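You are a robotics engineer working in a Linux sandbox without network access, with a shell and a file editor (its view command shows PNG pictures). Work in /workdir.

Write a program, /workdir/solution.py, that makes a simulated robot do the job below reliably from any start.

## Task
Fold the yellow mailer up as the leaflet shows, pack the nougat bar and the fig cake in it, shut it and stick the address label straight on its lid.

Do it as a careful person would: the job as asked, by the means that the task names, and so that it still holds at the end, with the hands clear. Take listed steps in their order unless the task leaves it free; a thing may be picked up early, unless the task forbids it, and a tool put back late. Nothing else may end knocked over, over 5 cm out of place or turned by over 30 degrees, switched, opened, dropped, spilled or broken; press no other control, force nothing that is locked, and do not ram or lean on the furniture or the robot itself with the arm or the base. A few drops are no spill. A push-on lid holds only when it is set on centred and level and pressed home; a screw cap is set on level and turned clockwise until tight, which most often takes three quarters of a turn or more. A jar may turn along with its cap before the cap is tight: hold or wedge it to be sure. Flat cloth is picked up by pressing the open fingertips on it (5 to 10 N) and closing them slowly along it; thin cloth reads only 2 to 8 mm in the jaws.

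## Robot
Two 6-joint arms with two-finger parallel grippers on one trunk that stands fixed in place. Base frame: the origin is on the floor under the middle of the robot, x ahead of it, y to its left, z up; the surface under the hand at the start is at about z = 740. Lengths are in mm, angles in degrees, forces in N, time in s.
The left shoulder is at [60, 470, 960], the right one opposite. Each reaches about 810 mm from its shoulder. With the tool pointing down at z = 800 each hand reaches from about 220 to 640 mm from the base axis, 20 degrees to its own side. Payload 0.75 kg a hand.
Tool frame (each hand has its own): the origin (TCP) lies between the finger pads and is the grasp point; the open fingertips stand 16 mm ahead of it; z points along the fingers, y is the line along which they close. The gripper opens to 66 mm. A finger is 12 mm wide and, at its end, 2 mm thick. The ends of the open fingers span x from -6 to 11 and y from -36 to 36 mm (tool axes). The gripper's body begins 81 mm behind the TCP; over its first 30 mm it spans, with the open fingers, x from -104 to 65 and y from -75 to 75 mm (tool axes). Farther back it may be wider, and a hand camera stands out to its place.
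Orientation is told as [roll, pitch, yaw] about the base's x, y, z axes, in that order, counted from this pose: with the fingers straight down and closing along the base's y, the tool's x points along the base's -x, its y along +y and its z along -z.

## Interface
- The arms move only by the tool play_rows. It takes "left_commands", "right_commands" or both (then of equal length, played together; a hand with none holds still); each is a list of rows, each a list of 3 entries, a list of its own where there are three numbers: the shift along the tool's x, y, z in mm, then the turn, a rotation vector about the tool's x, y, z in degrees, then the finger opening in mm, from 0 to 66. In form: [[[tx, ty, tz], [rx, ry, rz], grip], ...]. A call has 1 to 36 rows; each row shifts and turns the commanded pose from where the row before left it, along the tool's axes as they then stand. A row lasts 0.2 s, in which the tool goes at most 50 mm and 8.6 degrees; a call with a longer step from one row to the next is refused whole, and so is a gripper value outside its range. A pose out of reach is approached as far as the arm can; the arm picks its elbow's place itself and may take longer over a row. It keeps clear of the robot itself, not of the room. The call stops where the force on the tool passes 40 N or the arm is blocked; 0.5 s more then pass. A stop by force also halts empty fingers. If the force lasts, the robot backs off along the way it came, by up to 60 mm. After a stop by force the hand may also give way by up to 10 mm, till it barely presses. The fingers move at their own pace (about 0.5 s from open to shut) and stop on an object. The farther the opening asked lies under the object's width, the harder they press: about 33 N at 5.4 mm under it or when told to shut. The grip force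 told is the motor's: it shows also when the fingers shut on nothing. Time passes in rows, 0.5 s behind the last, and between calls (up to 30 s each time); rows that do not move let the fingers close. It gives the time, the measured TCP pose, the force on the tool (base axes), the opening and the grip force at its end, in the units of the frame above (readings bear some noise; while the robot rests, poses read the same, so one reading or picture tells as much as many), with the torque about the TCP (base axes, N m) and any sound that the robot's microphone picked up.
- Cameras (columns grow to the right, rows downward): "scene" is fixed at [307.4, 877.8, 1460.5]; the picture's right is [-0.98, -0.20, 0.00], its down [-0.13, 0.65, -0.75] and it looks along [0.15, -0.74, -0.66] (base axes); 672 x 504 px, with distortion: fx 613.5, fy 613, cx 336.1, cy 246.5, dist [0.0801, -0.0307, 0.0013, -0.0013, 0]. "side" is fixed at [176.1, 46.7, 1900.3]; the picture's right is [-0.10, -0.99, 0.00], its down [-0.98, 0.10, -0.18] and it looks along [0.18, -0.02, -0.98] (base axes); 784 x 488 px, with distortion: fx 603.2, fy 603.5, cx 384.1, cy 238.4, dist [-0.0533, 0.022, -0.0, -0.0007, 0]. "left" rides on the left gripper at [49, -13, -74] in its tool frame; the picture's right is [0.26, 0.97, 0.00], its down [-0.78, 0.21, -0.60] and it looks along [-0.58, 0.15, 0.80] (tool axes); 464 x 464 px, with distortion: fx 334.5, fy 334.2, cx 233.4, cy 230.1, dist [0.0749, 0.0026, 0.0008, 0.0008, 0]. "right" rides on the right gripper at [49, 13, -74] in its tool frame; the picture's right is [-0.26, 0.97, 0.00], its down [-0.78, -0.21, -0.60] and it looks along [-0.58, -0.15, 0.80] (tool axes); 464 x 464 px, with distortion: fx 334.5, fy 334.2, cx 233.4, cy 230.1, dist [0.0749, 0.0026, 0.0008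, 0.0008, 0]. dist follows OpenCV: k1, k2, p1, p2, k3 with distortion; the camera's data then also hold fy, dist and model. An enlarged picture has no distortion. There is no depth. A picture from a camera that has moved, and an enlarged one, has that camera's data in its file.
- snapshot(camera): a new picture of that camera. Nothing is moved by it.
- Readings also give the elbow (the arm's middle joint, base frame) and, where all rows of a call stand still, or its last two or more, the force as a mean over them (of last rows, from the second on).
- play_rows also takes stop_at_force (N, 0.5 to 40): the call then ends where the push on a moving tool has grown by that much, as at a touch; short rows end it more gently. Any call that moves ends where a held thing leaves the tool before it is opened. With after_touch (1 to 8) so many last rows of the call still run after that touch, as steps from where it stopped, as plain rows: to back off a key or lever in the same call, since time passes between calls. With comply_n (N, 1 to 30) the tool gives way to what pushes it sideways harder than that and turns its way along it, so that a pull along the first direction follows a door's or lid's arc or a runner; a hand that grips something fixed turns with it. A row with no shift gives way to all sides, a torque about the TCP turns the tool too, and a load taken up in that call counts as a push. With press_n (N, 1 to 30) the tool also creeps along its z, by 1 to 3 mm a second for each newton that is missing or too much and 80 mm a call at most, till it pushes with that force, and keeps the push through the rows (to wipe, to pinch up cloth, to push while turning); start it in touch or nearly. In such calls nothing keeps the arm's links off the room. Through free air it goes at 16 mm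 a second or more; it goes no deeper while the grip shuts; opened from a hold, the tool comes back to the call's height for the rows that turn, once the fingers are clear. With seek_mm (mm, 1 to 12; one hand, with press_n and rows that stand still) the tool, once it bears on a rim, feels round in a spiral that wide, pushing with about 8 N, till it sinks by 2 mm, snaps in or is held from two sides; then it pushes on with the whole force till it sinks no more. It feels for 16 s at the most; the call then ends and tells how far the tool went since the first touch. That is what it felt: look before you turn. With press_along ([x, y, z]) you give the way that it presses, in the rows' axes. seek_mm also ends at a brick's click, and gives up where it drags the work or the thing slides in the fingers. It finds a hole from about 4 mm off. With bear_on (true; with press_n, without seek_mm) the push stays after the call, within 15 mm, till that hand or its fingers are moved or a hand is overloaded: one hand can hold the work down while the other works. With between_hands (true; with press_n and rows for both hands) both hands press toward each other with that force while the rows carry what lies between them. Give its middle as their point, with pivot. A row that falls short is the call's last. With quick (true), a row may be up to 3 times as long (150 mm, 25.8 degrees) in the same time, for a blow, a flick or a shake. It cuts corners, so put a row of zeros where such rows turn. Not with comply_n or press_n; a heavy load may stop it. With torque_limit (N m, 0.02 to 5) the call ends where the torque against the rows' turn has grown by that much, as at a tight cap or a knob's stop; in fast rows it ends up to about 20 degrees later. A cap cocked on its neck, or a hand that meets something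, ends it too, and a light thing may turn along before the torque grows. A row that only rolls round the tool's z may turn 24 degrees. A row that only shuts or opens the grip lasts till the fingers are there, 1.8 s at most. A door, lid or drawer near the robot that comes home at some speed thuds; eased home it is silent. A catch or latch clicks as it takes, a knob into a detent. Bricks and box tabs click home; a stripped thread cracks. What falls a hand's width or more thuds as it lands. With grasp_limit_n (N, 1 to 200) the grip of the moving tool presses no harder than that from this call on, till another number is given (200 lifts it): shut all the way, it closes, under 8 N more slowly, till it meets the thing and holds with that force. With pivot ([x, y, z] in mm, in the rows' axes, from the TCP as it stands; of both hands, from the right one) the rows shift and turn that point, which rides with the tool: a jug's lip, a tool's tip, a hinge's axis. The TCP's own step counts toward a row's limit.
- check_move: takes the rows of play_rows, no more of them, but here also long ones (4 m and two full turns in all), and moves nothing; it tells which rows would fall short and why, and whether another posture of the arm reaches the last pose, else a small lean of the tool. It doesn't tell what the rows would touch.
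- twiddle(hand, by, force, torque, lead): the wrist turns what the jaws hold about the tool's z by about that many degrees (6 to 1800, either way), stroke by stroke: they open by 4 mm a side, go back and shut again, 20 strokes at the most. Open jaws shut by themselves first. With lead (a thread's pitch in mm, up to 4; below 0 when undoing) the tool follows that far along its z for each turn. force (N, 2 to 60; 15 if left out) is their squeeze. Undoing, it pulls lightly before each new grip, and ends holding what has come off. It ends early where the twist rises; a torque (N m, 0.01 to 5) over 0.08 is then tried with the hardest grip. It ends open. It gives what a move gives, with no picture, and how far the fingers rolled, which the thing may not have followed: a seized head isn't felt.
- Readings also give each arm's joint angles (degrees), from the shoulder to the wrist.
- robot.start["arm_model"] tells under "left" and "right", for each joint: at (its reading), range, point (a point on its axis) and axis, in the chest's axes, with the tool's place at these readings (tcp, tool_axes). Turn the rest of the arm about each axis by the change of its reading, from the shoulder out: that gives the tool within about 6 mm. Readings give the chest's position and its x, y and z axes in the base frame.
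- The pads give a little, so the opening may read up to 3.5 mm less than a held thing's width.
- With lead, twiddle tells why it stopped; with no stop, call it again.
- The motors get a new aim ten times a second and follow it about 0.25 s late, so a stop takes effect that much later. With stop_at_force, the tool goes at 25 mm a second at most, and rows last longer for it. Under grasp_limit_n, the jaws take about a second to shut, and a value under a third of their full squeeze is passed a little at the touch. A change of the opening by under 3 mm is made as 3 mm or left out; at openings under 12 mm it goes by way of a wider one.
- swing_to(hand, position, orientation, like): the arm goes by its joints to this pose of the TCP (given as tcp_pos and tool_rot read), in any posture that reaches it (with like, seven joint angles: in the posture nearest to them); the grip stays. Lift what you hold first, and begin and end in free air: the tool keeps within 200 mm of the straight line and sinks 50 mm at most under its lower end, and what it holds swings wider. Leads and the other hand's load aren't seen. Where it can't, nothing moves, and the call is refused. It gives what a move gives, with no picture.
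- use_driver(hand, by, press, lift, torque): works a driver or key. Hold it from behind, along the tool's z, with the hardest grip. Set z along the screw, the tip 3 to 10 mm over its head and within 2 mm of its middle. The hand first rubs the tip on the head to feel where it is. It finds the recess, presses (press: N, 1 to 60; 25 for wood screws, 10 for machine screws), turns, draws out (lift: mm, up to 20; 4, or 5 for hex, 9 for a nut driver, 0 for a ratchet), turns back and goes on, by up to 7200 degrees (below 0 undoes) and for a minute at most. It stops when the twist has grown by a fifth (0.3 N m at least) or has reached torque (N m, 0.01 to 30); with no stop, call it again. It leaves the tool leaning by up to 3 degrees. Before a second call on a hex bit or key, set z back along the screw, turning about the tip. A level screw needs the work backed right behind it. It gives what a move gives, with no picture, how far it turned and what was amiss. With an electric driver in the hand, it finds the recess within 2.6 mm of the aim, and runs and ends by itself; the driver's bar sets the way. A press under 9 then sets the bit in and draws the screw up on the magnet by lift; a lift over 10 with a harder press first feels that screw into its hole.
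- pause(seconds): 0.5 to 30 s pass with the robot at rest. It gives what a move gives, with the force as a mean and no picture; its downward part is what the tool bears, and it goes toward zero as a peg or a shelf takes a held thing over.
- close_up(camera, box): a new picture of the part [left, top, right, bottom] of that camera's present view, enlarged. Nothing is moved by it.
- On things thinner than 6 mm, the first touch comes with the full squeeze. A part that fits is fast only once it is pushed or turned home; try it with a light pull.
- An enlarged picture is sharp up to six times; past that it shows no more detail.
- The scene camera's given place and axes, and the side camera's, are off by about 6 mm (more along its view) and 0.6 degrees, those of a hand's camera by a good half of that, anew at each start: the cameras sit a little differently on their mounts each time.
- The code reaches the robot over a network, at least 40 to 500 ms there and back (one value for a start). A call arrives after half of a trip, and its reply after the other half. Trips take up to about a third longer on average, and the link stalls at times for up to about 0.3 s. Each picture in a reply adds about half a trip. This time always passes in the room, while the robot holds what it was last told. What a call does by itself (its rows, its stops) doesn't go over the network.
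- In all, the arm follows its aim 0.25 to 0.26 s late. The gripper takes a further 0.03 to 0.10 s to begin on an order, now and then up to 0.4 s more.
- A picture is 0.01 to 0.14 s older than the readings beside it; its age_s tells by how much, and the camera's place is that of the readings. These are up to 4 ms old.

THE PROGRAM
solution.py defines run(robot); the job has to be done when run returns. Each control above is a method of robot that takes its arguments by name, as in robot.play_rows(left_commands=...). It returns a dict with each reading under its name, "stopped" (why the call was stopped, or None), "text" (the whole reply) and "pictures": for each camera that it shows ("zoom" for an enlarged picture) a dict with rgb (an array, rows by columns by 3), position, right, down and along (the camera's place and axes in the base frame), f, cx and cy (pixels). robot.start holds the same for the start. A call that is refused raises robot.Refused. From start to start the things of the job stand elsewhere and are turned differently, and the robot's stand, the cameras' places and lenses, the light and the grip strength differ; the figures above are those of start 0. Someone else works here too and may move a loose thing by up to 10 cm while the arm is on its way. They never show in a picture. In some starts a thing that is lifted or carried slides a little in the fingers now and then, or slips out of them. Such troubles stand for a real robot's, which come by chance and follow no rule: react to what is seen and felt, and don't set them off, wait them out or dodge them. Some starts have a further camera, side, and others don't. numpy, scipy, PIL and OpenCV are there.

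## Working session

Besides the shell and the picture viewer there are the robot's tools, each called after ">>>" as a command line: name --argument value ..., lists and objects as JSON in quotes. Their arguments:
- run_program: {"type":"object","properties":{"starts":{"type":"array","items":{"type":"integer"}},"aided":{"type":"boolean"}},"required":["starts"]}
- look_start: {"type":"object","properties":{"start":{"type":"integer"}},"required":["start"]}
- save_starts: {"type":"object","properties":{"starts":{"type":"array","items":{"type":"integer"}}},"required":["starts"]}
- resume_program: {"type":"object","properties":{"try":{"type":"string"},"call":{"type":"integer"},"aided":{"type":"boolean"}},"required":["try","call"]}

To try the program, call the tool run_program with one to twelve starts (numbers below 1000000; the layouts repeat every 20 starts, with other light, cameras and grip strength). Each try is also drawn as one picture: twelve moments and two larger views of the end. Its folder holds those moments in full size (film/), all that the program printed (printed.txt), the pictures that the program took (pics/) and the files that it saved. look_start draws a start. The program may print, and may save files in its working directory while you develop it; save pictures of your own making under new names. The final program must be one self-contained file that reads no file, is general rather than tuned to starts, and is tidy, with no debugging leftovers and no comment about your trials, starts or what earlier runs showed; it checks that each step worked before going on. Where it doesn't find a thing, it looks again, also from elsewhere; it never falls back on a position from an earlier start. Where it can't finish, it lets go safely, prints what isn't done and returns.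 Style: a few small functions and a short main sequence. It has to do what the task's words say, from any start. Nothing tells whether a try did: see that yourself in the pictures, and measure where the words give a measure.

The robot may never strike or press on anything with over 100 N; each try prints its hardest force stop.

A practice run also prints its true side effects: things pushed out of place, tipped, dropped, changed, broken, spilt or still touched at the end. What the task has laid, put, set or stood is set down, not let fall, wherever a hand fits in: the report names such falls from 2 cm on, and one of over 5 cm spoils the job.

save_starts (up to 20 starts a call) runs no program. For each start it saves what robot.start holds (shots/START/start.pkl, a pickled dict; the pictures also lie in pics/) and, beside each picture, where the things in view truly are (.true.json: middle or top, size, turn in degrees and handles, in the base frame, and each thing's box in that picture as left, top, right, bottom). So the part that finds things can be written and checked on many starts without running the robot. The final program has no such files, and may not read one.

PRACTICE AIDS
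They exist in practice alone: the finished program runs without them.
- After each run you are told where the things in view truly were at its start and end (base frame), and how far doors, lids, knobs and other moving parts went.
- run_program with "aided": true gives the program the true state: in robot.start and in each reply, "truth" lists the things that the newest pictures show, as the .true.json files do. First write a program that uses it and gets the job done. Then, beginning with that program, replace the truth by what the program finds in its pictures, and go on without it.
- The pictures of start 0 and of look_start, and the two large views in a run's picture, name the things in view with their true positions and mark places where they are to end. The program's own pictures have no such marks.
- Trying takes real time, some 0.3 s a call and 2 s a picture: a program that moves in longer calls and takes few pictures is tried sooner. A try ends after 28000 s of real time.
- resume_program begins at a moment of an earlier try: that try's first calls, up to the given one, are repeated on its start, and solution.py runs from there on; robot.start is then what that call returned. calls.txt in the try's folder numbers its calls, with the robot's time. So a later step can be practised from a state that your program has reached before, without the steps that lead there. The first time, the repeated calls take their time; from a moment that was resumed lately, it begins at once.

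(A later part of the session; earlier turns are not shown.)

```bash
cd /workdir; cat src/a_*.py src/b_*.py src/e_*.py
```

```text
"""Folds the yellow mailer, packs the nougat bar and the fig cake, shuts it and sticks the label on.

Lengths are in mm, angles in degrees, forces in N. Poses are 4 x 4 matrices in the base frame.
The mailer's frame lies under the middle of its base: x along its length, y toward the lid, z up.
"""
from contextlib import suppress
from typing import NamedTuple
import cv2
import numpy as np
from scipy import ndimage
from scipy.spatial.transform import Rotation
TABLE=740.
HANDS=('left','right')
SIDE={'left':1,'right':-1}
EX,EY,EZ=np.eye(3)
class Trouble(Exception):
    """A step did not work."""
def unit(v): return np.asarray(v,float)/(np.linalg.norm(v,axis=-1,keepdims=True)+1e-12)
def rot(vector): return Rotation.from_rotvec(np.array(vector,float),degrees=True).as_matrix()
def rotvec(R): return Rotation.from_matrix(R).as_rotvec(degrees=True)
def cos_sin(angle): return np.cos(np.radians(angle)),np.sin(np.radians(angle))
def Rx(angle):
    c,s=cos_sin(angle); return np.array([[1,0,0],[0,c,-s],[0,s,c]])
def Ry(angle):
    c,s=cos_sin(angle); return np.array([[c,0,s],[0,1,0],[-s,0,c]])
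def Rz(angle):
    c,s=cos_sin(angle); return np.array([[c,-s,0],[s,c,0],[0,0,1]])
def pose(position,R):
    M=np.eye(4); M[:3,:3]=R; M[:3,3]=position; return M
def inv(M): return pose(-M[:3,:3].T@M[:3,3],M[:3,:3].T)
def shift(*offset): return pose(offset,np.eye(3))
def about(point,R): return pose(np.array(point,float)-R@point,R)
def apply(M,points): return np.asarray(points,float)@M[:3,:3].T+M[:3,3]
def on_table(x,y,yaw): return pose([x,y,TABLE],Rz(yaw))
def yaw_of(M): return np.degrees(np.arctan2(M[1,0],M[0,0]))
def wrap(angle,period=360): return (angle+period/2)%period-period/2
def axes(z,y=None,x=None):
    """Orientation with this z axis, and its y or x axis as near to the given one as can be."""
    z=unit(z); x=unit(np.cross(np.cross(z,x) if y is None else y,z))
    return np.array([x,np.cross(z,x),z]).T
def nudge(M,change,centre=None):
    """Shifts a pose by the first three numbers and turns it about a centre by the last three."""
    return shift(*change[:3])@about(M[:3,3] if centre is None else centre,rot(change[3:6]))@M
def change_between(A,B,centre):
    E=A@inv(B); return np.r_[apply(E,centre)-centre,rotvec(E[:3,:3])]
def blend(A,B,t): return pose(A[:3,3]+(B[:3,3]-A[:3,3])*t,A[:3,:3]@rot(rotvec(A[:3,:3].T@B[:3,:3])*t))
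def apart(A,B):
    """Distance and angle between two poses."""
    return np.array([np.linalg.norm(A[:3,3]-B[:3,3]),np.linalg.norm(rotvec(A[:3,:3].T@B[:3,:3]))])
def between(keys,steps):
    """Points along the polygon through the keys, no farther apart than the steps."""
    keys=np.array(keys,float); points=[]
    for a,b in zip(keys,keys[1:]):
        n=max(1,int(np.max(np.abs(b-a)/steps)+.99)); points+=[a+(b-a)*j/n for j in range(1,n+1)]
    return points
def corners(xs,ys,zs): return np.array([[x,y,z] for x in xs for y in ys for z in zs],float)
JOINT_LOW=np.array([-175,-104,2,-175,-105,-175.])
JOINT_HIGH=np.array([175,70,178,175,126,175.])
UPPER_ARM=np.array([60,0,300.])
FOREARM,WRIST=300.,199.7
TIP=np.array([2.5,0,14.5])
def shoulder(hand): return np.array([60,SIDE[hand]*470,960.])
def links(hand,q):
    """The tool's pose, and a point on each joint's axis with that axis."""
    side=SIDE[hand]; waist=Rz(-side*q[0]); upper=waist@Ry(q[1]); fore=upper@Ry(q[2]); rolled=fore@Rz(-side*q[3])
    tool=rolled@Ry(q[4])@Rz(-side*q[5]); base=shoulder(hand); elbow=base+upper@UPPER_ARM; wrist=elbow+fore[:,2]*FOREARM
    directions=[-side*EZ,waist[:,1],waist[:,1],-side*fore[:,2],rolled[:,1],-side*tool[:,2]]
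    return pose(wrist+tool[:,2]*WRIST,tool),np.array([base,base,elbow,wrist,wrist,wrist]),np.array(directions)
def forward(hand,q): return links(hand,q)[0]
def jacobian(hand,q):
    tool,points,directions=links(hand,q); return np.r_[np.cross(directions,tool[:3,3]-points).T,directions.T]
def inverse(hand,M,near=None):
    """Joint angles for a tool pose, with the wrist as near to the given angles as can be; None out of reach."""
    side=SIDE[hand]; w=M[:3,3]-M[:3,2]*WRIST-shoulder(hand); upper=np.linalg.norm(UPPER_ARM)
    cosine=(w@w-upper**2-FOREARM**2)/(2*upper*FOREARM)
    if abs(cosine)>1: return None
    bend=np.arccos(cosine); offset=np.arctan2(UPPER_ARM[0],UPPER_ARM[2])
    rise=np.arctan2(np.hypot(w[0],w[1]),w[2])-np.arctan2(FOREARM*np.sin(bend),upper+FOREARM*cosine)
    arm=np.degrees([-side*np.arctan2(w[1],w[0]),rise-offset,bend+offset]); G=(Rz(-side*arm[0])@Ry(arm[1]+arm[2])).T@M[:3,:3]
    wrist=np.degrees([-side*np.arctan2(G[1,2],G[0,2]),np.arccos(np.clip(G[2,2],-1,1)),-side*np.arctan2(G[2,1],-G[2,0])])
    if near is not None:
        options=[near[3:]+wrap(v-near[3:]) for v in (wrist,wrist*[1,-1,1]+[180,0,180])]
        wrist=min(options,key=lambda v:np.abs(v-near[3:]).sum())
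    return np.r_[arm,wrist]
def within_limits(q,margin=0): return q is not None and (q>JOINT_LOW+margin).all() and (q<JOINT_HIGH-margin).all()
def hand_shape(width):
    """Convex pieces of a gripper in its tool frame; the first six are the fingers."""
    sections=[corners(xs,(width/2,width/2+thick),[z]) for z,xs,thick in ((15,(-3,8),2),(-10,(-13,14),12),(-38,(-24,21),24),(-55,(-28,29),26))]
    fingers=[np.r_[a,b]*[1,side,1] for a,b in zip(sections,sections[1:]) for side in (1,-1)]
    bracket=np.array([(x,y,z) for x,z in ((-40,-117),(-105,-97),(-115,-120),(-72,-139),(-40,-135)) for y in (-22,22)])
    return fingers+[corners((-21,21),(-width/2-28,width/2+28),(-55,-78)),corners((-28,22),(-76,76),(-77,-100)),
        corners((22,64),(-23,23),(-73,-95)),corners((-40,30),(-30,30),(-87,-230)),bracket]
def tip(point,R,beside=0):
    """Tool pose with the middle between the fingertips, or a point beside it, at the given point."""
    return pose(np.array(point,float)-R@(TIP+[0,beside,0]),R)
def standing(point,R):
    """Tool pose with the lowest corner of the shut fingertips at the height of a point."""
    return tip(point-(corners((-5.5,5.5),(-2,2),[1])@R[2]).min()*EZ,R)
def finger(point,R,width,toward):
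    """Tool pose with the tip of the finger that lies toward a direction at the given point."""
    return tip(point,R,width/2*np.sign(R[:,1]@toward))
def lean(tilt,azimuth,roll=0):
    """Fingers pointing down and leaning by tilt toward an azimuth; at roll 0 they close in the leaning plane."""
    return Rz(azimuth)@Ry(-tilt)@axes(-EZ,y=EX)@Rz(roll)
CARD=2.8
def mirrored(outline): return [(-x,y) for x,y in outline[::-1]]
def cutting_pattern():
    """For each panel: its parent, a point on their crease, the crease's axis and the outline in the flat blank."""
    middle={'base':(None,None,None,[(98.2,-59),(98.2,59)]),
        'front':('base',(0,-59),(-1,0),[(0,-108.5),(5,-109.8),(8.7,-113.5),(10,-118.5),(95,-118.5),(95,-59)]),
        'back':('base',(0,59),(1,0),[(95,59),(95,118)]),
        'lid':('back',(0,118),(1,0),[(87,118),(87,232.5)]),
        'tuck':('lid',(0,232.5),(1,0),[(82.3,232.5),(82.3,264.5),(80.8,272.2),(76.4,278.6),(70,283),(62.3,284.5)])}
    ear=[(95,62),(145.7,62),(149.7,66),(149.7,99.5),(124,113.7),(95,115.5)]
    ends={'outer':('base',[(98.2,-60.4),(157.2,-60.4),(157.2,60.4),(98.2,60.4)]),
        'top':('outer',[(157.2,-56.2),(164,-56.2),(164,56.2),(157.2,56.2)]),
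        'inner':('top',[(164,-56.2),(220.6,-53),(220.6,53),(164,56.2)]),
        'back ear':('back',ear),'front ear':('front',[(x,-y) for x,y in ear[::-1]]),
        'wing':('lid',[(87,119.5),(95,121.5),(104,126.5),(113,134.5),(123,147),(136.5,167.5),(136.5,207),(87,225)])}
    panels={name:(*crease,half+mirrored(half)) for name,(*crease,half) in middle.items()}
    for end in HANDS:
        for name,(parent,outline) in ends.items():
            parent=parent if parent in middle else f'{end} {parent}'; sign=-SIDE[end]
            panels[f'{end} {name}']=(parent,(sign*outline[0][0],0),(0,-sign),outline if sign>0 else mirrored(outline))
    return panels
PANELS=cutting_pattern()
NAMES=list(PANELS)
def panel_poses(angles):
    """Where each panel's part of the flat blank has got to, in the mailer's frame."""
    poses={'base':np.eye(4)}
    for name in NAMES[1:]:
        parent,point,axis,_=PANELS[name]; turn=(Rx if axis[0] else Ry)(sum(axis)*angles[name])
        poses[name]=poses[parent]@about([*point,CARD/2],turn)
    return poses
def lineage(name): return [name]+lineage(PANELS[name][0]) if name else []
HANGS_ON=np.array([[other in lineage(name) for other in NAMES[1:]] for name in NAMES])
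def draw_sheet():
    sheet=np.full((1280,1280),-1,np.int16)
    for i,name in enumerate(NAMES): cv2.fillPoly(sheet,[np.round(np.array(PANELS[name][3])*2+640).astype(np.int32)],i)
    return sheet
SHEET=draw_sheet()
def panel_at(points):
    """Number of the panel at each point of the flat blank, -1 beside it."""
    cell=np.clip(points[...,:2]*2+640.5,0,1279).astype(int); return SHEET[cell[...,1],cell[...,0]]
def outline_marks(step=5):
    """Points along all outlines: their panel, place, outward direction, and the panel beyond them (-1 at a cut edge)."""
    marks=[]
    for i,name in enumerate(NAMES):
        outline=np.c_[PANELS[name][3],np.full(len(PANELS[name][3]),CARD/2)]
        for a,b in zip(outline,np.roll(outline,-1,0)):
            n=int(np.linalg.norm(b-a)/step); marks+=[(i,a+(b-a)*(j+.5)/n,np.cross(unit(b-a),EZ)) for j in range(n)]
    panel,place,outward=map(np.array,zip(*marks)); return panel,place,outward,panel_at(place+outward*.9)
MARK_PANEL,MARK_PLACE,MARK_OUT,MARK_BEYOND=outline_marks()
FACE_PLACE=corners(np.arange(-217,220,14),np.arange(-112,285,14),[CARD/2])
FACE_PLACE=FACE_PLACE[panel_at(FACE_PLACE)>=0]
class Mailer:
    """What is believed of the mailer: its pose, the angle of each crease and how doubtful that is."""
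    def __init__(self,where,angles=None):
        self.pose=where; self.angles=dict(angles or dict.fromkeys(NAMES[1:],0.)); self.doubt=dict.fromkeys(NAMES[1:],.5)
    def bend(self,name,angle,doubt=10.):
        self.angles[name]=float(angle); self.doubt[name]=doubt
    def frames(self): return self.pose@np.array(list(panel_poses(self.angles).values()))
    def points(self):
        """Points spread over all its panels."""
        frames=self.frames()[panel_at(FACE_PLACE)]
        return np.einsum('nij,nj->ni',frames[:,:3,:3],FACE_PLACE)+frames[:,:3,3]
STIFFNESS=np.array([2.8,3.6,6.5,1.,2.2,.25])
LAG_RISING=np.array([.2,.85,.4,.3,.35,.3])
LAG_FALLING=np.array([-.2,-1.45,-.55,-.3,-.45,-.3])
ROW_LIMIT=np.array([49,8.5])
NO_FORCE=np.zeros(3)
SIGHT=unit([0,-.25,1])
PLATE=np.array([[-200,-700,815],[172,700,845]])
HAND_POINTS=np.unique(np.concatenate([(piece[:,None]*t+piece*(1-t)).reshape(-1,3) for piece in hand_shape(50) for t in (.25,.5)]).round(),axis=0)
class Aim(NamedTuple):
    """A tool pose, the opening of the fingers (None leaves it) and the force that the tool is to exert there."""
    pose:np.ndarray
    grip:float=None
    force:np.ndarray=NO_FORCE
def rows_between(A,B,grip,count):
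    steps=[inv(blend(A,B,i/count))@blend(A,B,(i+1)/count) for i in range(count)]
    return [[step[:3,3].tolist(),rotvec(step[:3,:3]).tolist(),float(np.clip(grip,0,66))] for step in steps]
def box_gap(points,low,high): return np.linalg.norm(np.maximum(np.maximum(low-points,points-high),0),axis=-1).min()
def rod_gap(points,a,b): return np.linalg.norm(points-a-np.outer(np.clip((points-a)@(b-a)/((b-a)@(b-a)),0,1),b-a),axis=1).min()
class Arm:
    """One soft arm. Its motors are led by what friction and the wanted force will take."""
    def __init__(self,bench,hand):
        self.bench=bench; self.hand=hand; self.grip=self.width(); self.hold=self.picked_at=None; self.way=np.zeros(6); self.forget_aim()
    def forget_aim(self):
        self.q=self.sprung=self.sent=self.joints(); self.force=NO_FORCE; self.bias=np.zeros(6)
    def joints(self): return told_joints(self.bench.reading,self.hand)
    def width(self): return self.bench.reading[self.hand+'_width']
    def squeeze(self): return self.bench.reading[self.hand+'_gripper_force']
    def at(self): return self.bench.rig.tool(self.hand,self.joints())
    def aim(self): return self.bench.rig.tool(self.hand,self.q)
    def solve(self,M,near=None):
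        q=self.bench.rig.joints(self.hand,M,near)
        if not within_limits(q): raise Trouble(f'the {self.hand} hand cannot reach {M[:3,3].round()}')
        return q
    def reaches(self,M):
        q=self.bench.rig.joints(self.hand,M); return within_limits(q,4) and q[2]>28 and q[4]>15 and self.plate_gap(q)>8
    def plate_gap(self,q):
        """Least distance of the gripper from the robot's plate and from the foot of its own arm."""
        points=apply(forward(self.hand,q),HAND_POINTS); top=shoulder(self.hand)
        return min(box_gap(points,*PLATE),rod_gap(points,top-120*EZ,top)-115)
    def lead(self,q,force):
        """What to tell the motors so that the joints get to q and the tool exerts a force."""
        sprung=q+jacobian(self.hand,q)[:3].T@force/1000/STIFFNESS
        self.way=np.clip(self.way+(sprung-self.sprung)/.25,-1,1); self.q,self.sprung,self.force=q,sprung,force
        return sprung+self.bias+(LAG_RISING*(1+self.way)+LAG_FALLING*(1-self.way))/2
    def go(self,*aims,**options): self.bench.go({self:list(aims)},**options)
    def set_grip(self,width,rows=4,**options): self.bench.send({self:[(self.sent,width)]*rows},**options)
    def unload(self): self.go(Aim(self.aim()))
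    def give_in(self):
        """Stops pushing: the place where the hand has got to becomes its aim."""
        self.q=self.joints(); self.bias=np.zeros(6); self.force=NO_FORCE; self.unload()
    def back_off(self,distance): self.go(Aim(self.aim()@shift(0,0,-distance)))
    def rise(self,height): self.go(Aim(shift(0,0,height)@self.aim()))
    def trim(self): self.bias=self.bias+(self.q-self.joints())/2
    def settle(self,tries=3):
        """Works off what is left between the tool and its aim."""
        for _ in range(tries):
            if apart(self.at(),self.aim())[0]<1.2: return
            error=self.q-self.joints(); turning=(np.abs(error)>.12)&(error*self.way<=0)
            self.way=np.where(turning,np.sign(error),self.way)
            self.bench.send({self:[(np.where(turning,self.q+.8*np.where(error>0,LAG_RISING,LAG_FALLING),self.sent+error),self.grip)]})
    def body(self,q,width):
        """Convex pieces of the gripper and the arm in the base frame."""
        tool=self.bench.rig.tool(self.hand,q); joints=links(self.hand,q)[1]; cube=corners(*[(-23,23)]*3)
        return [apply(tool,piece) for piece in hand_shape(width)]+[np.r_[joints[i]+cube,joints[i+1]+cube] for i in (1,2)]
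    def gap(self,q,width,obstacles,floor=TABLE):
        """Least distance of the gripper and the forearm from some points, the table and the robot's own plate."""
        tool=self.bench.rig.tool(self.hand,q); local=apply(inv(tool),obstacles); pieces=hand_shape(width)
        own=apply(tool,np.concatenate(pieces)); joints=links(self.hand,q)[1]
        gaps=[box_gap(local,piece.min(0),piece.max(0)) for piece in pieces]
        return min(*gaps,rod_gap(obstacles,joints[2],joints[3])-40,own[:,2].min()-floor,self.plate_gap(q))
    def route(self,M,width):
        """Joint angles along the shortest of a few detours to a pose that keeps clear of everything."""
        obstacles=self.bench.obstacles(self); goal=self.solve(M); rig=self.bench.rig; routes=[]
        raised=lambda A:[[]]+[[rig.joints(self.hand,shift(*offset)@A)] for offset in ((0,0,60),(0,0,150),(-50,60*SIDE[self.hand],110))]
        for leave in raised(self.aim()):
            for arrive in raised(M):
                for middle in ([],[self.solve(self.rest)]):
                    keys=[self.q,*leave,*middle,*arrive,goal]
                    if all(map(within_limits,keys[1:])): routes.append(between(keys,[3.5,3.5,4,7,7,8]))
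        ends=self.gap(self.q,width,obstacles),self.gap(goal,width,obstacles); best=-np.inf,None
        for path in sorted(routes,key=len):
            ramp=np.arange(len(path)); wanted=np.minimum(np.minimum(ends[0]+3*ramp,ends[1]+3*ramp[::-1])-2,25)
            margin=min(self.gap(q,width,obstacles)-least for q,least in zip(path,wanted))
            if margin>best[0]+2: best=margin,path
            if margin>=0: break
        note('   route',self.hand,len(best[1]),'margin %.0f'%best[0],np.round(ends),only=best[0]<0 or min(ends)<8)
        return best[1]
    def travel(self,aim,wait=0):
        """Goes to a pose through free air, in whatever way the joints need."""
        grip=self.grip if aim.grip is None else aim.grip
        self.bench.run({self:[(q,grip,NO_FORCE) for q in self.route(aim.pose,max(grip,self.grip))]},wait)
    def idle(self): return apart(self.aim(),self.rest)[0]<40
    def park(self):
        if not self.idle(): self.travel(Aim(self.rest))
    def mirrored(self,R):
        """For the right hand, the mirror image of an orientation meant for the left one."""
        flip=np.diag([1,SIDE[self.hand],1]); return flip@R@flip
    def view_pose(self,target,R,distance):
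        """Free tool pose with the given orientation from which the camera looks at a target, or past it; else None."""
        camera=pose([0,0,0],R)@self.bench.rig.mount[self.hand]; obstacles=self.bench.obstacles(self)
        position=np.clip(target-apply(camera,SIGHT*distance),[230,-600,830],[560,600,1100])
        for share in np.arange(0,.8,.1):
            M=pose(position+share*([340,200*SIDE[self.hand],900]-position),R)
            if self.reaches(M) and self.gap(self.solve(M),66,obstacles)>35: return M
    def view_poses(self,target,distance,tilt):
        """Free poses for looking at a target from several sides, the best aimed first."""
        outward=np.degrees(np.arctan2(*(target-shoulder(self.hand))[1::-1])); mount=self.bench.rig.mount[self.hand]
        poses=[self.view_pose(target,lean(tilt,outward+turn,-90),distance) for turn in (0,50,-50,100,-100)]
        miss=lambda M:np.linalg.norm(apply(inv(M@mount),target)-distance*SIGHT)//30
        return sorted([M for M in poses if M is not None],key=miss)
class Arms:
    """Both arms, and the link to the robot."""
    def __init__(self,robot):
        self.robot=robot; self.reading=robot.start; self.rig=Rig(robot.start); self.heard=''
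        self.arms={hand:Arm(self,hand) for hand in HANDS}
    def go(self,aims,step=25,turn=7,wait=0,**options):
        """Moves arms together along straight lines through their aims."""
        aims={arm:[aim] if isinstance(aim,Aim) else aim for arm,aim in aims.items()}; paths={arm:[] for arm in aims}
        last={arm:(Aim(arm.aim(),arm.grip,arm.force),arm.q) for arm in aims}
        for i in range(max(map(len,aims.values()))):
            legs={arm:(*last[arm],way[min(i,len(way)-1)]) for arm,way in aims.items()}
            count=max(int(max(*apart(a.pose,b.pose)/[step,turn],np.linalg.norm(b.force-a.force)/6,1)+.99) for a,_,b in legs.values())
            for arm,(a,q,b) in legs.items():
                grip=a.grip if b.grip is None else b.grip
                for t in np.arange(1,count+1)/count:
                    q=arm.solve(blend(a.pose,b.pose,t),q); paths[arm].append((q,grip,a.force+(b.force-a.force)*t))
                last[arm]=Aim(b.pose,grip,b.force),q
        self.run(paths,wait,**options)
    def follow(self,aims_at,values,step=40,**options):
        """Moves arms through the aims that a function gives for each of some values."""
        aims=[aims_at(value) for value in values]
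        self.go({arm:[entry[arm] for entry in aims] for arm in aims[0]},step,**options)
    def run(self,paths,wait=0,**options):
        self.send({arm:[(arm.lead(q,force),grip) for q,grip,force in path+path[-1:]*wait] for arm,path in paths.items()},**options)
    def send(self,orders,**options):
        """Plays lists of motor angles and openings, in as few calls as fit."""
        done=0; length=max(map(len,orders.values()))
        while done<length:
            rows={arm:[] for arm in orders}; source=[]
            while done<length:
                legs={arm:(forward(arm.hand,arm.sent),forward(arm.hand,order[done][0])) for arm,order in orders.items()}
                count=max(int(max(apart(*leg)/ROW_LIMIT))+1 for leg in legs.values())
                if source and len(source)+count>36: break
                for arm,order in orders.items():
                    arm.sent,arm.grip=order[done]; rows[arm]+=rows_between(*legs[arm],arm.grip,count)
                source+=[done]*count; done+=1
            self.reading=self.robot.play_rows(**{arm.hand+'_commands':rows[arm] for arm in rows},**options)
            self.heard+=str(self.reading.get('heard','')); why=self.reading['stopped'] or ''
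            if 'left the tool' in why:
                done=source[int(why.split('row ')[1].split()[0])-1]
                for arm in self.arms.values():
                    orders.setdefault(arm,[(arm.sent,arm.grip)]*length); arm.sent=arm.joints()
            elif why or 'short' in self.reading['text']:
                for arm in self.arms.values(): arm.forget_aim()
                note('TEXT',[x for x in self.reading['text'].split('\n') if 'short' in x]); raise Trouble(why or 'an arm fell short of its aim')
```

```bash
cd /workdir; cat src/f_*.py src/g_*.py src/h_*.py src/i_*.py
```

```text
CELL=10
MAP_X,MAP_Y,MAP_Z=np.arange(220,800,CELL),np.arange(-480,680,CELL),TABLE+np.arange(2,280,20)
VOXELS=corners(MAP_X,MAP_Y,MAP_Z).reshape(len(MAP_X),len(MAP_Y),len(MAP_Z),3)
BLANK_MIDDLE=np.array([0,50,0])
WORK_SPACE=corners(np.arange(250,620,40),np.arange(-200,260,40),[TABLE,TABLE+100])
CALIBRATION_VIEWS=((0,-58,-60,380),(10,-58,10,340),(35,-58,35,300),(35,-108,-20,300),(-15,-58,-100,300),(40,-3,-160,300),(15,-58,170,340),(30,-58,120,260))
class Bench(Arms):
    """The arms with what they know of the table: the mailer, and the space that was seen to be empty."""
    def __init__(self,robot):
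        super().__init__(robot); self.mailer=None; self.surveyed=[]; self.tries=0; self.pin_at=94
        self.lens={name:Camera(picture) for name,picture in robot.start['pictures'].items()}
        for arm in self.arms.values(): arm.rest=self.rest_pose(arm)
    def rest_pose(self,arm):
        """A pose beside the work from which the hand's camera sees it and the arm hides the least from the fixed ones."""
        def hidden(M):
            cameras=[Camera(self.robot.start['pictures'][name]) for name in self.rig.fixed]
            for camera in cameras:
                for piece in arm.body(arm.solve(M),66): camera.hide(piece)
            return -sum(camera.sample(WORK_SPACE)[1].mean() for camera in cameras)-abs(M[1,3])/4000
        places=[np.array([x,y*SIDE[arm.hand],1000]) for x in (250,330,450) for y in (310,420)]
        return min([pose(place,lean(10,np.degrees(np.arctan2(*(MIDDLE-place)[1::-1])),-90)) for place in places],key=hidden)
    def picture(self,name,points=None):
        """A new picture of a hand's camera, or a fixed camera's close-up of some points."""
        if name in HANDS:
            camera=Camera(self.robot.snapshot(camera=name)['pictures'][name]); camera.play=2.
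            camera.pose=self.rig.camera(name,self.arms[name].joints())
        else:
            pixels=self.lens[name].project(points,self.rig.fixed[name]); size=self.lens[name].size
            box=np.r_[np.clip(pixels.min(0)-20,0,size-60),np.clip(pixels.max(0)+20,60,size)]
            camera=Camera(self.robot.close_up(camera=name,box=box.tolist())['pictures']['zoom']); camera.pose=self.rig.fixed[name]
        for hand,arm in self.arms.items():
            for piece in arm.body(arm.joints(),arm.width())[:6 if hand==name else None]: camera.hide(piece,3 if hand==name else 6)
        camera.hide(corners(np.linspace(*PLATE[:,0],9),np.linspace(*PLATE[:,1],29),PLATE[:,2])); camera.name=name
        return camera
    def pictures(self,points):
        """New pictures of some points by all cameras that have them in view."""
        def sees(hand):
            return self.lens[hand].sample(points,self.rig.camera(hand,self.arms[hand].joints()))[1].mean()>.25
        return [self.picture(name,points) for name in [*self.rig.fixed,*filter(sees,HANDS)]]
    def draw_map(self,*cameras):
        """Notes as empty the space through which these and the earlier pictures show the table or the flat blank."""
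        for camera in cameras: camera.rgb=cv2.blur(camera.rgb,(3,3))
        self.surveyed+=cameras; self.empty=panel_at(apply(inv(self.mailer.pose),VOXELS))>=0
        for camera in self.surveyed:
            colour,shown=camera.sample(VOXELS); eye=camera.pose[:3,3]; foot=eye+(VOXELS-eye)*((eye[2]-TABLE)/np.maximum(eye[2]-VOXELS[...,2:],1))
            on_blank=np.linalg.norm(foot-apply(self.mailer.pose,BLANK_MIDDLE),axis=-1)<260
            self.empty|=shown&(bare_table(colour,camera.rgb)|on_blank&(like_card(colour)>.6))
    def refit_rig(self):
        moved=self.rig.solve()
        for thing in (self.mailer,*self.surveyed): thing.pose=moved@thing.pose
        self.draw_map()
    def heights(self):
        """How many levels of the map may be filled over each place."""
        return ndimage.grey_opening(np.cumprod(~self.empty,axis=2).sum(2),2)
    def things(self):
        """Points on the surface of whatever stands round the mailer."""
        filled=np.arange(len(MAP_Z))<self.heights()[...,None]; surface=filled&~ndimage.binary_erosion(filled,border_value=1)
        return VOXELS[surface&(np.indices(filled.shape).sum(0)%2==0)]+10*EZ
    def obstacles(self,arm):
        """Points on all that an arm has to keep clear of."""
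        other=self.arms[HANDS[arm.hand=='left']]; pieces=other.body(other.q,other.grip)
        points=[piece+(piece[::-1]-piece)*share for piece in pieces for share in (0,.15,.3,.45)]
        if self.mailer is not None: points+=[self.mailer.points(),self.things()]
        return np.concatenate(points)
    def fit(self,cameras,doubt,or_else=()):
        """Fits the mailer to some pictures, and searches round its believed place if they don't bear it out there."""
        mailer=self.mailer; doubt=np.r_[doubt,list(mailer.doubt.values())]; fits=[Fit(cameras,Mailer(mailer.pose,mailer.angles|other),doubt) for other in ({},*or_else)]
        fit=max(fits,key=lambda fit:fit.support()+3*(fit is fits[0]))
        if fit.score()<.7:
            fit=max(fit,Fit(cameras,Mailer(search_mailer(cameras,mailer,128,40),mailer.angles),doubt),key=Fit.score)
        rivals=[other for other in fits if other.support()>fit.support()-6 and other.differs(fit)]
        fit.sure=fit.score()>.6 and not rivals; note('   rivals',[round(other.support(),1) for other in fits],only=bool(rivals))
        return fit
    def look(self,tag='',aloft=False,by=None,or_else=(),spare=None):
        """Updates the belief about the mailer; or_else lists other angles that its creases may have taken.

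        With by, it is placed as that arm's own camera has it. In doubt, a resting or spare arm looks from elsewhere.
        """
        doubt=(10,10,10,3,3,4) if aloft else (8,8,1 if by else .5,.4,.4,3); cameras=self.pictures(self.mailer.points())
        for camera in cameras:
            if by: camera.play=.2 if camera.name==by.hand else 3.
        fit=self.fit(cameras,doubt,or_else)
        for arm in self.arms.values():
            if not fit.sure and (arm.idle() or arm is spare):
                for M in arm.view_poses(self.mailer.pose[:3,3],330,0)[:1]:
                    arm.travel(Aim(M),wait=1); fit=self.fit(self.pictures(self.mailer.points()),doubt,or_else)
                    if arm is not spare: arm.park()
        checked(self,fit,tag)
        if fit.score()<.55: raise Trouble('the mailer is not where it should be')
        seen=fit.mailer(); self.mailer.pose=seen.pose; self.mailer.angles=seen.angles
        if not aloft: self.mailer.pose=pose(seen.pose[:3,3] if by else [*seen.pose[:2,3],TABLE],Rz(yaw_of(seen.pose)))
        for name,spread in zip(NAMES[1:],fit.spread[6:]): self.mailer.doubt[name]=max(spread,min(self.mailer.doubt[name],4))
        for arm in self.arms.values():
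            if arm.hold: arm.hold.renew()
    def find_blank(self):
        """Finds the flat blank, and by it where the fixed cameras truly are."""
        cameras=[self.picture(name,VOXELS[:45,15:90,0].reshape(-1,3)-[100,0,0]) for name in [*self.rig.fixed,*HANDS]]
        places=corners(np.arange(100,700,8),np.arange(-350,450,8),[TABLE])
        card=places[sum(like_card(colour)*shown for colour,shown in (camera.sample(places) for camera in cameras))>.5]
        if len(card)<300: raise Trouble('there is no flat mailer in view')
        guess=Mailer(pose(np.median(card,axis=0),np.eye(3))); guess=Mailer(search_mailer(cameras,guess,128,180))
        self.mailer=Mailer(search_mailer(cameras[:-2],guess,48,8))
        doubt=np.r_[15,15,12,.7,.7,3,list(self.mailer.doubt.values())]
        for name in self.rig.fixed:
            camera=self.picture(name,self.mailer.points()); fit=Fit([camera],self.mailer,doubt)
            note('fixed',name,round(fit.score(),2),fit.change[:6],fit.spread[:6])
            if fit.score()>.4: self.rig.fixed[name]=camera.pose=self.mailer.pose@inv(fit.mailer().pose)@camera.pose
        for name,where in self.rig.fixed.items():
            first=Camera(self.robot.start['pictures'][name]); first.pose=where
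            self.draw_map(first,self.picture(name,VOXELS[::5,::5,0].reshape(-1,3)))
    def calibrate(self,arm):
        """Shows the flat blank to a hand's camera from many postures, to learn how the arm's readings err."""
        used=0
        for view in (None,*CALIBRATION_VIEWS):
            M=arm.view_pose(apply(self.mailer.pose,BLANK_MIDDLE),arm.mirrored(lean(*view[:3])),view[3]) if view else arm.rest
            if M is None: continue
            arm.travel(Aim(M,66),wait=1); camera=self.picture(arm.hand); camera.play=.01
            doubt=np.r_[np.repeat([15,4] if used<3 else [8,2],3),list(self.mailer.doubt.values())]
            guess=Mailer(search_mailer([camera],self.mailer,64,16)); fit=Fit([camera],guess,doubt)
            if used>2 and apart(fit.mailer().pose,self.mailer.pose)[0]>10 or fit.score()<.6:
                self.look('moved?'); fit=Fit([camera],Mailer(search_mailer([camera],self.mailer,64,16)),doubt)
            note('view',arm.hand,round(fit.score(),2),len(fit.matched),change_between(fit.mailer().pose,self.mailer.pose,self.mailer.pose[:3,3]),arm.q.round())
            if fit.score()>.6:
                self.rig.add_view(arm.hand,arm.joints(),fit,self.mailer.pose); used+=1
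                camera.pose=self.mailer.pose@inv(fit.mailer().pose)@camera.pose
                if view: self.draw_map(camera)
                if used in (1,3,5): self.refit_rig()
        if used<4: raise Trouble(f'the {arm.hand} camera does not make out the mailer')
        self.refit_rig(); arm.park()
STAGE=np.array([458,10,-102])
PLACES=np.arange(275,520,10),np.arange(-120,200,10),np.arange(-180,180,10)
DRAG_SPOTS=[(side*x,y) for side in (1,-1) for x,y in ((128,0),(190,0),(120,85),(120,-85),(108,183),(45,256),(70,0),(65,90),(60,175))]
def blank_pose(place):
    """Pose of the flat blank whose middle lies at x, y and a turn."""
    return on_table(*place)@shift(*-BLANK_MIDDLE)
def blank_place(mailer): return np.r_[apply(mailer.pose,BLANK_MIDDLE)[:2],yaw_of(mailer.pose)]
def crowding(bench):
    """For each of the places, how hard the flat blank would crowd the other things there."""
    free=bench.heights()==0; free[:3]=True
    room=CELL*(ndimage.distance_transform_edt(free)-ndimage.distance_transform_edt(~free))
    rim=MARK_PLACE[MARK_BEYOND<0][::3]-BLANK_MIDDLE; middles=corners(*PLACES[:2],[0])-[MAP_X[0],MAP_Y[0],0]; costs=[]
    for yaw in PLACES[2]:
        cells=(middles[:,None]+rim@Rz(yaw).T)[...,:2].transpose(2,0,1)/CELL
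        costs.append((np.maximum(25-ndimage.map_coordinates(room,cells,order=1,mode='nearest'),0)**2).sum(1)/25)
    return np.array(costs).T.reshape([len(axis) for axis in PLACES])
def plan_drag(bench):
    """Places that lead the blank through free room to where its front wall can be raised."""
    cost=crowding(bench); grid=corners(*PLACES).reshape(*cost.shape,3); steps=corners(*[(-1,0,1)]*3).astype(int)
    goal=np.unravel_index((cost+(((grid-STAGE)/[3.5,8,3])**2).sum(-1)).argmin(),cost.shape); lengths=np.linalg.norm(steps,axis=1)
    left=np.full(cost.shape,1e6)
    for _ in range(80):
        left[goal]=0; left=ndimage.grey_erosion(left,structure=-lengths.reshape(3,3,3),mode='wrap')+cost/20+.01; left[[0,-1]]=left[:,[0,-1]]=1e6
    left[goal]=0; here=blank_place(bench.mailer); offset=grid-here; offset[...,2]=wrap(offset[...,2])
    cell=np.unravel_index((np.linalg.norm(offset,axis=-1)+left/1e3).argmin(),cost.shape); path=[here]
    while cell!=goal and len(path)<100:
        near=(cell+steps)%cost.shape; cell=tuple(near[(left[tuple(near.T)]+lengths+1e3*(lengths==0)).argmin()])
        path.append(np.r_[grid[cell][:2],path[-1][2]+wrap(grid[cell][2]-path[-1][2])])
def drag_aim(arm,place,spot,height,force=0):
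    point=apply(blank_pose(place),[*spot,height])
    return Aim(standing(point,Ry(np.interp(point[0],[260,380],[25,0]))@arm.mirrored(lean(20,-90,180))),0,-force*EZ)
def drag_spots(bench,path):
    """Two spots on the blank that the hands can follow along a path, far apart and not near the shoulders; else None."""
    things=bench.things(); places=[*path[::2],path[-1]]
    def free(arm,spot):
        poses=[drag_aim(arm,place,spot,3).pose for place in places]
        return all(arm.reaches(M) and arm.gap(arm.solve(M),0,things,0)>18 for M in poses)
    def spread(pair):
        ways=np.array([Rz(place[2])[:2,:2]@np.subtract(*pair) for place in places])
        return min(ways[:,1].min()+100,np.linalg.norm(ways[0]),300)-abs(ways[:,0]).max()/10
    def cramped(hand,spot):
        return max(350-min(np.linalg.norm((apply(blank_pose(place),[*spot,0])-shoulder(hand))[:2]) for place in places),0)
    flat=[spot for spot in DRAG_SPOTS if spot[1]>-59 or bench.mailer.angles['front']<4]
    left,right=[[spot for spot in flat if free(arm,spot)] for arm in bench.arms.values()]
    pairs=[(a,b) for a in left for b in right if spread((a,b))>150]
    return max(pairs,key=lambda pair:spread(pair)-(2+bench.tries)*sum(map(cramped,HANDS,pair)),default=None)
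def drag(bench,path):
    """Leads the flat blank along some places, or the first of them, with a fingertip of each hand."""
    while (spots:=drag_spots(bench,path)) is None:
        if len(path)<3: raise Trouble('the hands cannot get at the flat mailer')
        path=path[:-1]
    path=ndimage.uniform_filter1d(np.r_[path[:1],path,path[-1:]],3,axis=0,mode='nearest'); note('spots',spots,path[-1])
    touch=dict.fromkeys(bench.arms.values(),CARD-2)
    def aims(place,height,force=0): return {arm:drag_aim(arm,place,spot,touch[arm]+height,force) for arm,spot in zip(touch,spots)}
    for arm,aim in aims(path[0],42).items(): arm.travel(aim)
    bench.follow(lambda how:aims(path[0],*how),[(10,0),(5,0),(0,0),(0,6)],step=16,wait=1); tr(bench,'down')
    for arm in touch: touch[arm]+=arm.at()[2,3]-arm.aim()[2,3]
    bench.follow(lambda place:aims(place,0,8),path,step=5,wait=1); tr(bench,'dragged')
    bench.follow(lambda height:aims(path[-1],height),(0,42)); bench.mailer.pose=blank_pose(path[-1]); bench.look('dragged')
def lane(bench,x,y,left=235,right=240,reach=85):
    """The y nearest to a wanted one that leaves so much room to the things on the left and on the right, about some x."""
    things=bench.things(); ys=things[np.abs(things[:,0]-x)<reach,1]
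    low,high=ys[ys<-120].max(initial=-999)+right,ys[ys>120].min(initial=999)-left; note('lane',x,y,low,high)
    return np.clip(np.clip(y,low,high) if low<high else (2*low+high)/3,y-50,y+60)
def place_blank(bench):
    for _ in range(12):
        path=plan_drag(bench); way=np.abs(path-path[0]); note('plan',path[0],path[-1],len(path))
        if (way[-1]<[12,18,8]).all(): return
        drag(bench,path[np.cumprod((way<[150,150,52]).all(1))>0])
    raise Trouble('the flat mailer does not follow the fingers')
class End:
    """The mailer as one hand has it before it: that hand's end is +x, so that one set of moves serves both."""
    def __init__(self,bench,hand):
        self.bench=bench; self.hand=hand; self.near=bench.arms[hand]; self.far=bench.arms[HANDS[hand=='left']]
        self.flip=np.diag([-SIDE[hand],1,1,1.]); self.flip_tool=np.diag([1,-SIDE[hand],1,1.])
    def other(self): return End(self.bench,self.far.hand)
    def name(self,panel): return panel if panel in PANELS else f'{self.hand} {panel}'
    def named(self,**angles): return {self.name(panel):angle for panel,angle in angles.items()}
    def __getitem__(self,panel): return self.bench.mailer.angles[self.name(panel)]
    def __setitem__(self,panel,angle): self.bench.mailer.bend(self.name(panel),angle)
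    def panel(self,panel): return self.flip@panel_poses(self.bench.mailer.angles)[self.name(panel)]@self.flip
    def local(self,M): return inv(self.bench.mailer.pose@self.flip)@M@self.flip_tool
    def aim(self,M,grip=None,force=NO_FORCE):
        """The aim in the base frame for a tool pose and a force in this end's frame."""
        frame=self.bench.mailer.pose@self.flip; return Aim(frame@M@self.flip_tool,grip,frame[:3,:3]@force)
class Hold:
    """A hand's pinch on one panel of the mailer."""
    def __init__(self,end,panel,grasp=None):
        self.end=end; self.panel=panel; self.grasp=grasp; end.near.hold=self
        if grasp is None: self.renew()
    def renew(self): self.grasp=inv(self.end.panel(self.panel))@self.end.local(self.end.near.aim())
    def pose(self): return self.end.aim(self.end.panel(self.panel)@self.grasp).pose
def pinch(x,y,heading,camera_side):
    """Tool pose that takes the flat blank by its faces at x, y."""
    return tip([x,y,CARD/2],axes(Rz(heading)@EX,x=camera_side*Rz(heading)@EY))
def shut_on(end,panel,grasp=None):
    """Shuts the fingers on a panel, and makes sure by their opening that they have it."""
    arm=end.near; least,most=(6,12) if panel=='outer' else (1,4.5); arm.set_grip(0); tr(end.bench,'pinched '+panel)
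    if not least<arm.width()<most: raise Trouble(f'the {arm.hand} hand missed the {panel} panel')
    Hold(end,panel,grasp)
def take(end,panel,grasp):
    """Goes to a panel along the fingers and pinches it. The grasp is the tool's pose on the flat blank."""
    arm=end.near; around=end.aim(end.panel(panel)@grasp,30)
    arm.travel(Aim(around.pose@shift(0,0,-72),30)); arm.go(around,step=15); arm.settle(); shut_on(end,panel,grasp)
def let_go(arm,width=26,distance=70):
    arm.hold=None; arm.unload(); arm.set_grip(width); arm.back_off(distance)
def carry(bench,where=None,press=3,step=12,turn=4,wait=0,along=dict,**angles):
    """Moves the mailer to a pose and its creases to some angles; the hands that pinch it go along."""
    mailer=bench.mailer; start=mailer.pose; where=start if where is None else where
    holders=[arm for arm in bench.arms.values() if arm.hold]; bends={name:(mailer.angles[name],angle) for name,angle in angles.items()}
    distance,angle=apart(start,where); count=int(max(distance/step,(angle+max([abs(b-a) for a,b in bends.values()],default=0))/turn))+1
    def aims(share):
        mailer.pose=blend(start,where,share)
        for name,(a,b) in bends.items(): mailer.bend(name,a+(b-a)*share)
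        return {arm:Aim(arm.hold.pose(),0,-press*EZ) for arm in holders}|along()
    bench.follow(aims,np.arange(1,count+1)/count,wait=wait)
    for arm in holders:
        if arm.width()<.8: arm.hold=None; raise Trouble(f'the mailer slipped out of the {arm.hand} hand')
def polar(radius,angle,beside=0): return Ry(-angle)@[radius,0,-beside]
FRONT_CREASE=pose([30,-59,CARD/2],Rz(-90))
UPRIGHT,ROLLED,TURNED,UNDER_EDGE=(5,-2,8,8,30),(5,20,8,8,30),(16,20,-12,8,30),(20,18,-11,8,30)
UNROLL=(23,8,-6,6,30),(24,-6,0,0,30)
def hold_flat(end,height,force=NO_FORCE,rock=9):
    """The aim with one fingertip behind the back crease; rocked the other way, the second one bears on the base."""
    return end.aim(finger([24,70,height],Rz(12)@Rx(-rock)@lean(40,0,90),66,EY),66,force)
def at_front(end,point,tilt,skew,yaw,corner,width,force=NO_FORCE):
    """The aim with a corner of the outer fingertip at a point before the front crease."""
    R=Rz(yaw)@Ry(tilt)@axes(-EZ,y=EX)@Ry(skew)
    return end.aim(FRONT_CREASE@pose(point-R@[corner,width/2,14.5],R),width,FRONT_CREASE[:3,:3]@force)
def lead_front(end,*keys):
    """Leads the finger round the front crease. A key gives its angle and radius, its push, the hand's posture and the holder's rock."""
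    def aims(key):
        angle,radius,inward,upward,*posture,rock=key; end['front']=angle
        return {end.near:at_front(end,polar(radius,angle,CARD/2),*posture,polar(-inward,angle,-upward)),
            end.far:hold_flat(end,5,-(2+min(inward,15)/2)*EY-17*EZ,rock)}
    end.bench.follow(aims,keys,step=8,turn=4); tr(end.bench,'front %d'%keys[-1][0],keys[-1][2],TRUTH.get('back'))
def lift_edge(end):
    """Drags the flat blank's front edge against a finger, lifts it by friction and rolls the fingertip under it."""
    bench=end.bench; lifter,holder=end.near,end.far; angle,push=13,15
    def stand(height,force=NO_FORCE): return at_front(end,np.array([64.5,0,height-CARD/2]),*UPRIGHT,force)
    def check_edge():
        if lifter.squeeze()<2.5: raise Trouble('the edge of the front wall slipped off the finger')
    holder.travel(hold_flat(end,37)); lifter.travel(stand(35),wait=1); bench.look('edge',by=lifter)
    bench.go({holder:hold_flat(end,12),lifter:stand(8)}); holder.settle(2); lifter.settle(2)
    bench.go({holder:[hold_flat(end,5),hold_flat(end,5,-9*EZ)],lifter:[stand(0),stand(0,-7*EZ)]},step=4); tr(bench,'stand')
    bench.mailer.pose=bench.mailer.pose@shift(0,-9,0); holder.go(hold_flat(end,5,-4*EY-9*EZ),step=3,wait=1)
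    bench.mailer.pose=bench.mailer.pose@shift(0,4.5,0); lead_front(end,(0,60,6,-6,*UPRIGHT,9),(0,60,11,-5,*UPRIGHT,9),(0,60,push,-4,*UPRIGHT,9))
    while lifter.squeeze()<7.5 and push<21: push+=2; lead_front(end,(0,60,push,-4,*UPRIGHT,9))
    floor=lifter.at()[2,3]; lead_front(end,(0,60,push,-1,*UPRIGHT,9),(4,60,push,1,*UPRIGHT,9),(angle,60,push,1,*UPRIGHT,9))
    for _ in range(3):
        check_edge(); lacking=floor+11-lifter.at()[2,3]; weak=lifter.squeeze()<6.2
        if lacking<2 and not weak: break
        angle+=np.clip(lacking,0,4); push=min(push+2*weak,23); lead_front(end,(angle,60,push,1,*UPRIGHT,9))
    lead_front(end,(angle,60,push,1,*ROLLED,9),(angle,60,push,1,*TURNED,9)); check_edge()
    lead_front(end,(angle+6,59.5,push-2,3,*UNDER_EDGE,8),(max(angle+10,26),59.5,push-5,6,*UNDER_EDGE,3))
    lead_front(end,(max(angle+13,32),59,push-7,7,*UNDER_EDGE,-1),(40,58,push-9,7,*UNDER_EDGE,-1),(50,56,5,7,*UNROLL[0],-1))
def get_under_edge(end):
    """Gets a finger under a front wall that already stands up a little."""
    bench=end.bench; lifter,holder=end.near,end.far
    def outside(): return at_front(end,polar(63,max(end['front']-15,6),CARD/2),*UNDER_EDGE).pose
    holder.travel(hold_flat(end,37,rock=-1)); lifter.travel(Aim(outside()@shift(0,0,-55),30),wait=1); bench.look('edge',by=lifter)
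    bench.go({holder:hold_flat(end,12,rock=-1),lifter:Aim(outside()@shift(0,0,-25))}); holder.settle(2); lifter.settle(2)
    bench.go({holder:hold_flat(end,5,-9*EZ,-1),lifter:Aim(outside())},step=5); angle=max(end['front']-15,6)
    lead_front(end,(angle,54,2,0,*UNDER_EDGE,-1),(max(angle,30),54,3,7,*UNDER_EDGE,-1),(50,53,3,7,*UNROLL[0],-1))
def raise_front(end):
    """One hand pushes the front wall up and pinches it, while the other one holds the blank down."""
    bench=end.bench; holder=end.far
    if end['front']>16: get_under_edge(end)
    else: place_blank(bench); lift_edge(end)
    lead_front(end,(60,52,4,7,*UNROLL[1],-1),(72,45,0,7,18,-15,0,-3,30,-1)); bench.look('pushed',or_else=[{'front':0}])
    if end['front']<45: raise Trouble('the front wall slipped off the finger')
    lead_front(end,*[(72,radius,4,5,18,-15,0,-3,width,-1) for radius,width in ((43,20),(36,12),(36,6),(36,2.8))])
    shut_on(end,'front'); holder.go(hold_flat(end,15)); holder.back_off(130); holder.park(); bench.look('front held')
def crease_front(end):
    """Bends the front wall far enough over to make it stay up."""
    bench=end.bench; carry(bench,front=90,press=7); carry(bench,on_table(330,lane(bench,330,45),-88),front=100)
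    carry(bench,front=144,press=8,wait=1); tr(bench,'over'); carry(bench,front=95); bench.look('creased')
def sloped(x,y,height,slope,roll):
    """Pose of the blank lifted at its front, with its far end on the table."""
    return on_table(x,y,-90)@about([-62,0,0],Ry(-roll))@shift(0,0,height)@about([0,59,0],Rx(-slope))
BACK_GRASP=pinch(80,89,214,1)
def hand_over(end,y):
    """The other hand holds the blank up by its front wall, so that this one can take the back wall."""
    bench=end.bench; arm=end.near
    for slope,x,aside in ((8,345,10),(16,340,5),(25,330,-10),(37,305,-31)):
        carry(bench,sloped(x,y+aside,225.5*cos_sin(slope)[1],slope,slope*.4),0,20,6,front=np.interp(slope,[0,37],[90,58]))
    tr(bench,'tipped'); bench.mailer.pose=end.far.at()@inv(end.far.aim())@bench.mailer.pose
    end['back']=15; around=shift(0,0,-6)@end.panel('back')@BACK_GRASP
    arm.travel(end.aim(shift(0,0,30)@around@shift(0,0,-80),60))
    arm.go(end.aim(around@shift(0,0,-70)),end.aim(around),step=15); arm.settle(); tr(bench,'around')
    arm.go(end.aim(end.panel('back')@BACK_GRASP,0)); shut_on(end,'back',BACK_GRASP)
    carry(bench,sloped(335,y,85,15,5),0,front=75,back=45); tr(bench,'half')
def raise_back(end):
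    bench=end.bench; y=lane(bench,410,20,right=265,reach=120)
    if end['back']<45: hand_over(end,y)
    else: take(end,'back',BACK_GRASP)
    carry(bench,on_table(390,y+10,-90),front=92,back=80); tr(bench,'down')
    let_go(end.far,24,60); end.far.park(); carry(bench,back=108,press=8,wait=1); tr(bench,'over'); carry(bench,back=91)
    carry(bench,on_table(455,lane(bench,465,30,left=255),-90)); carry(bench,press=12,wait=1); bench.look('walls')
```

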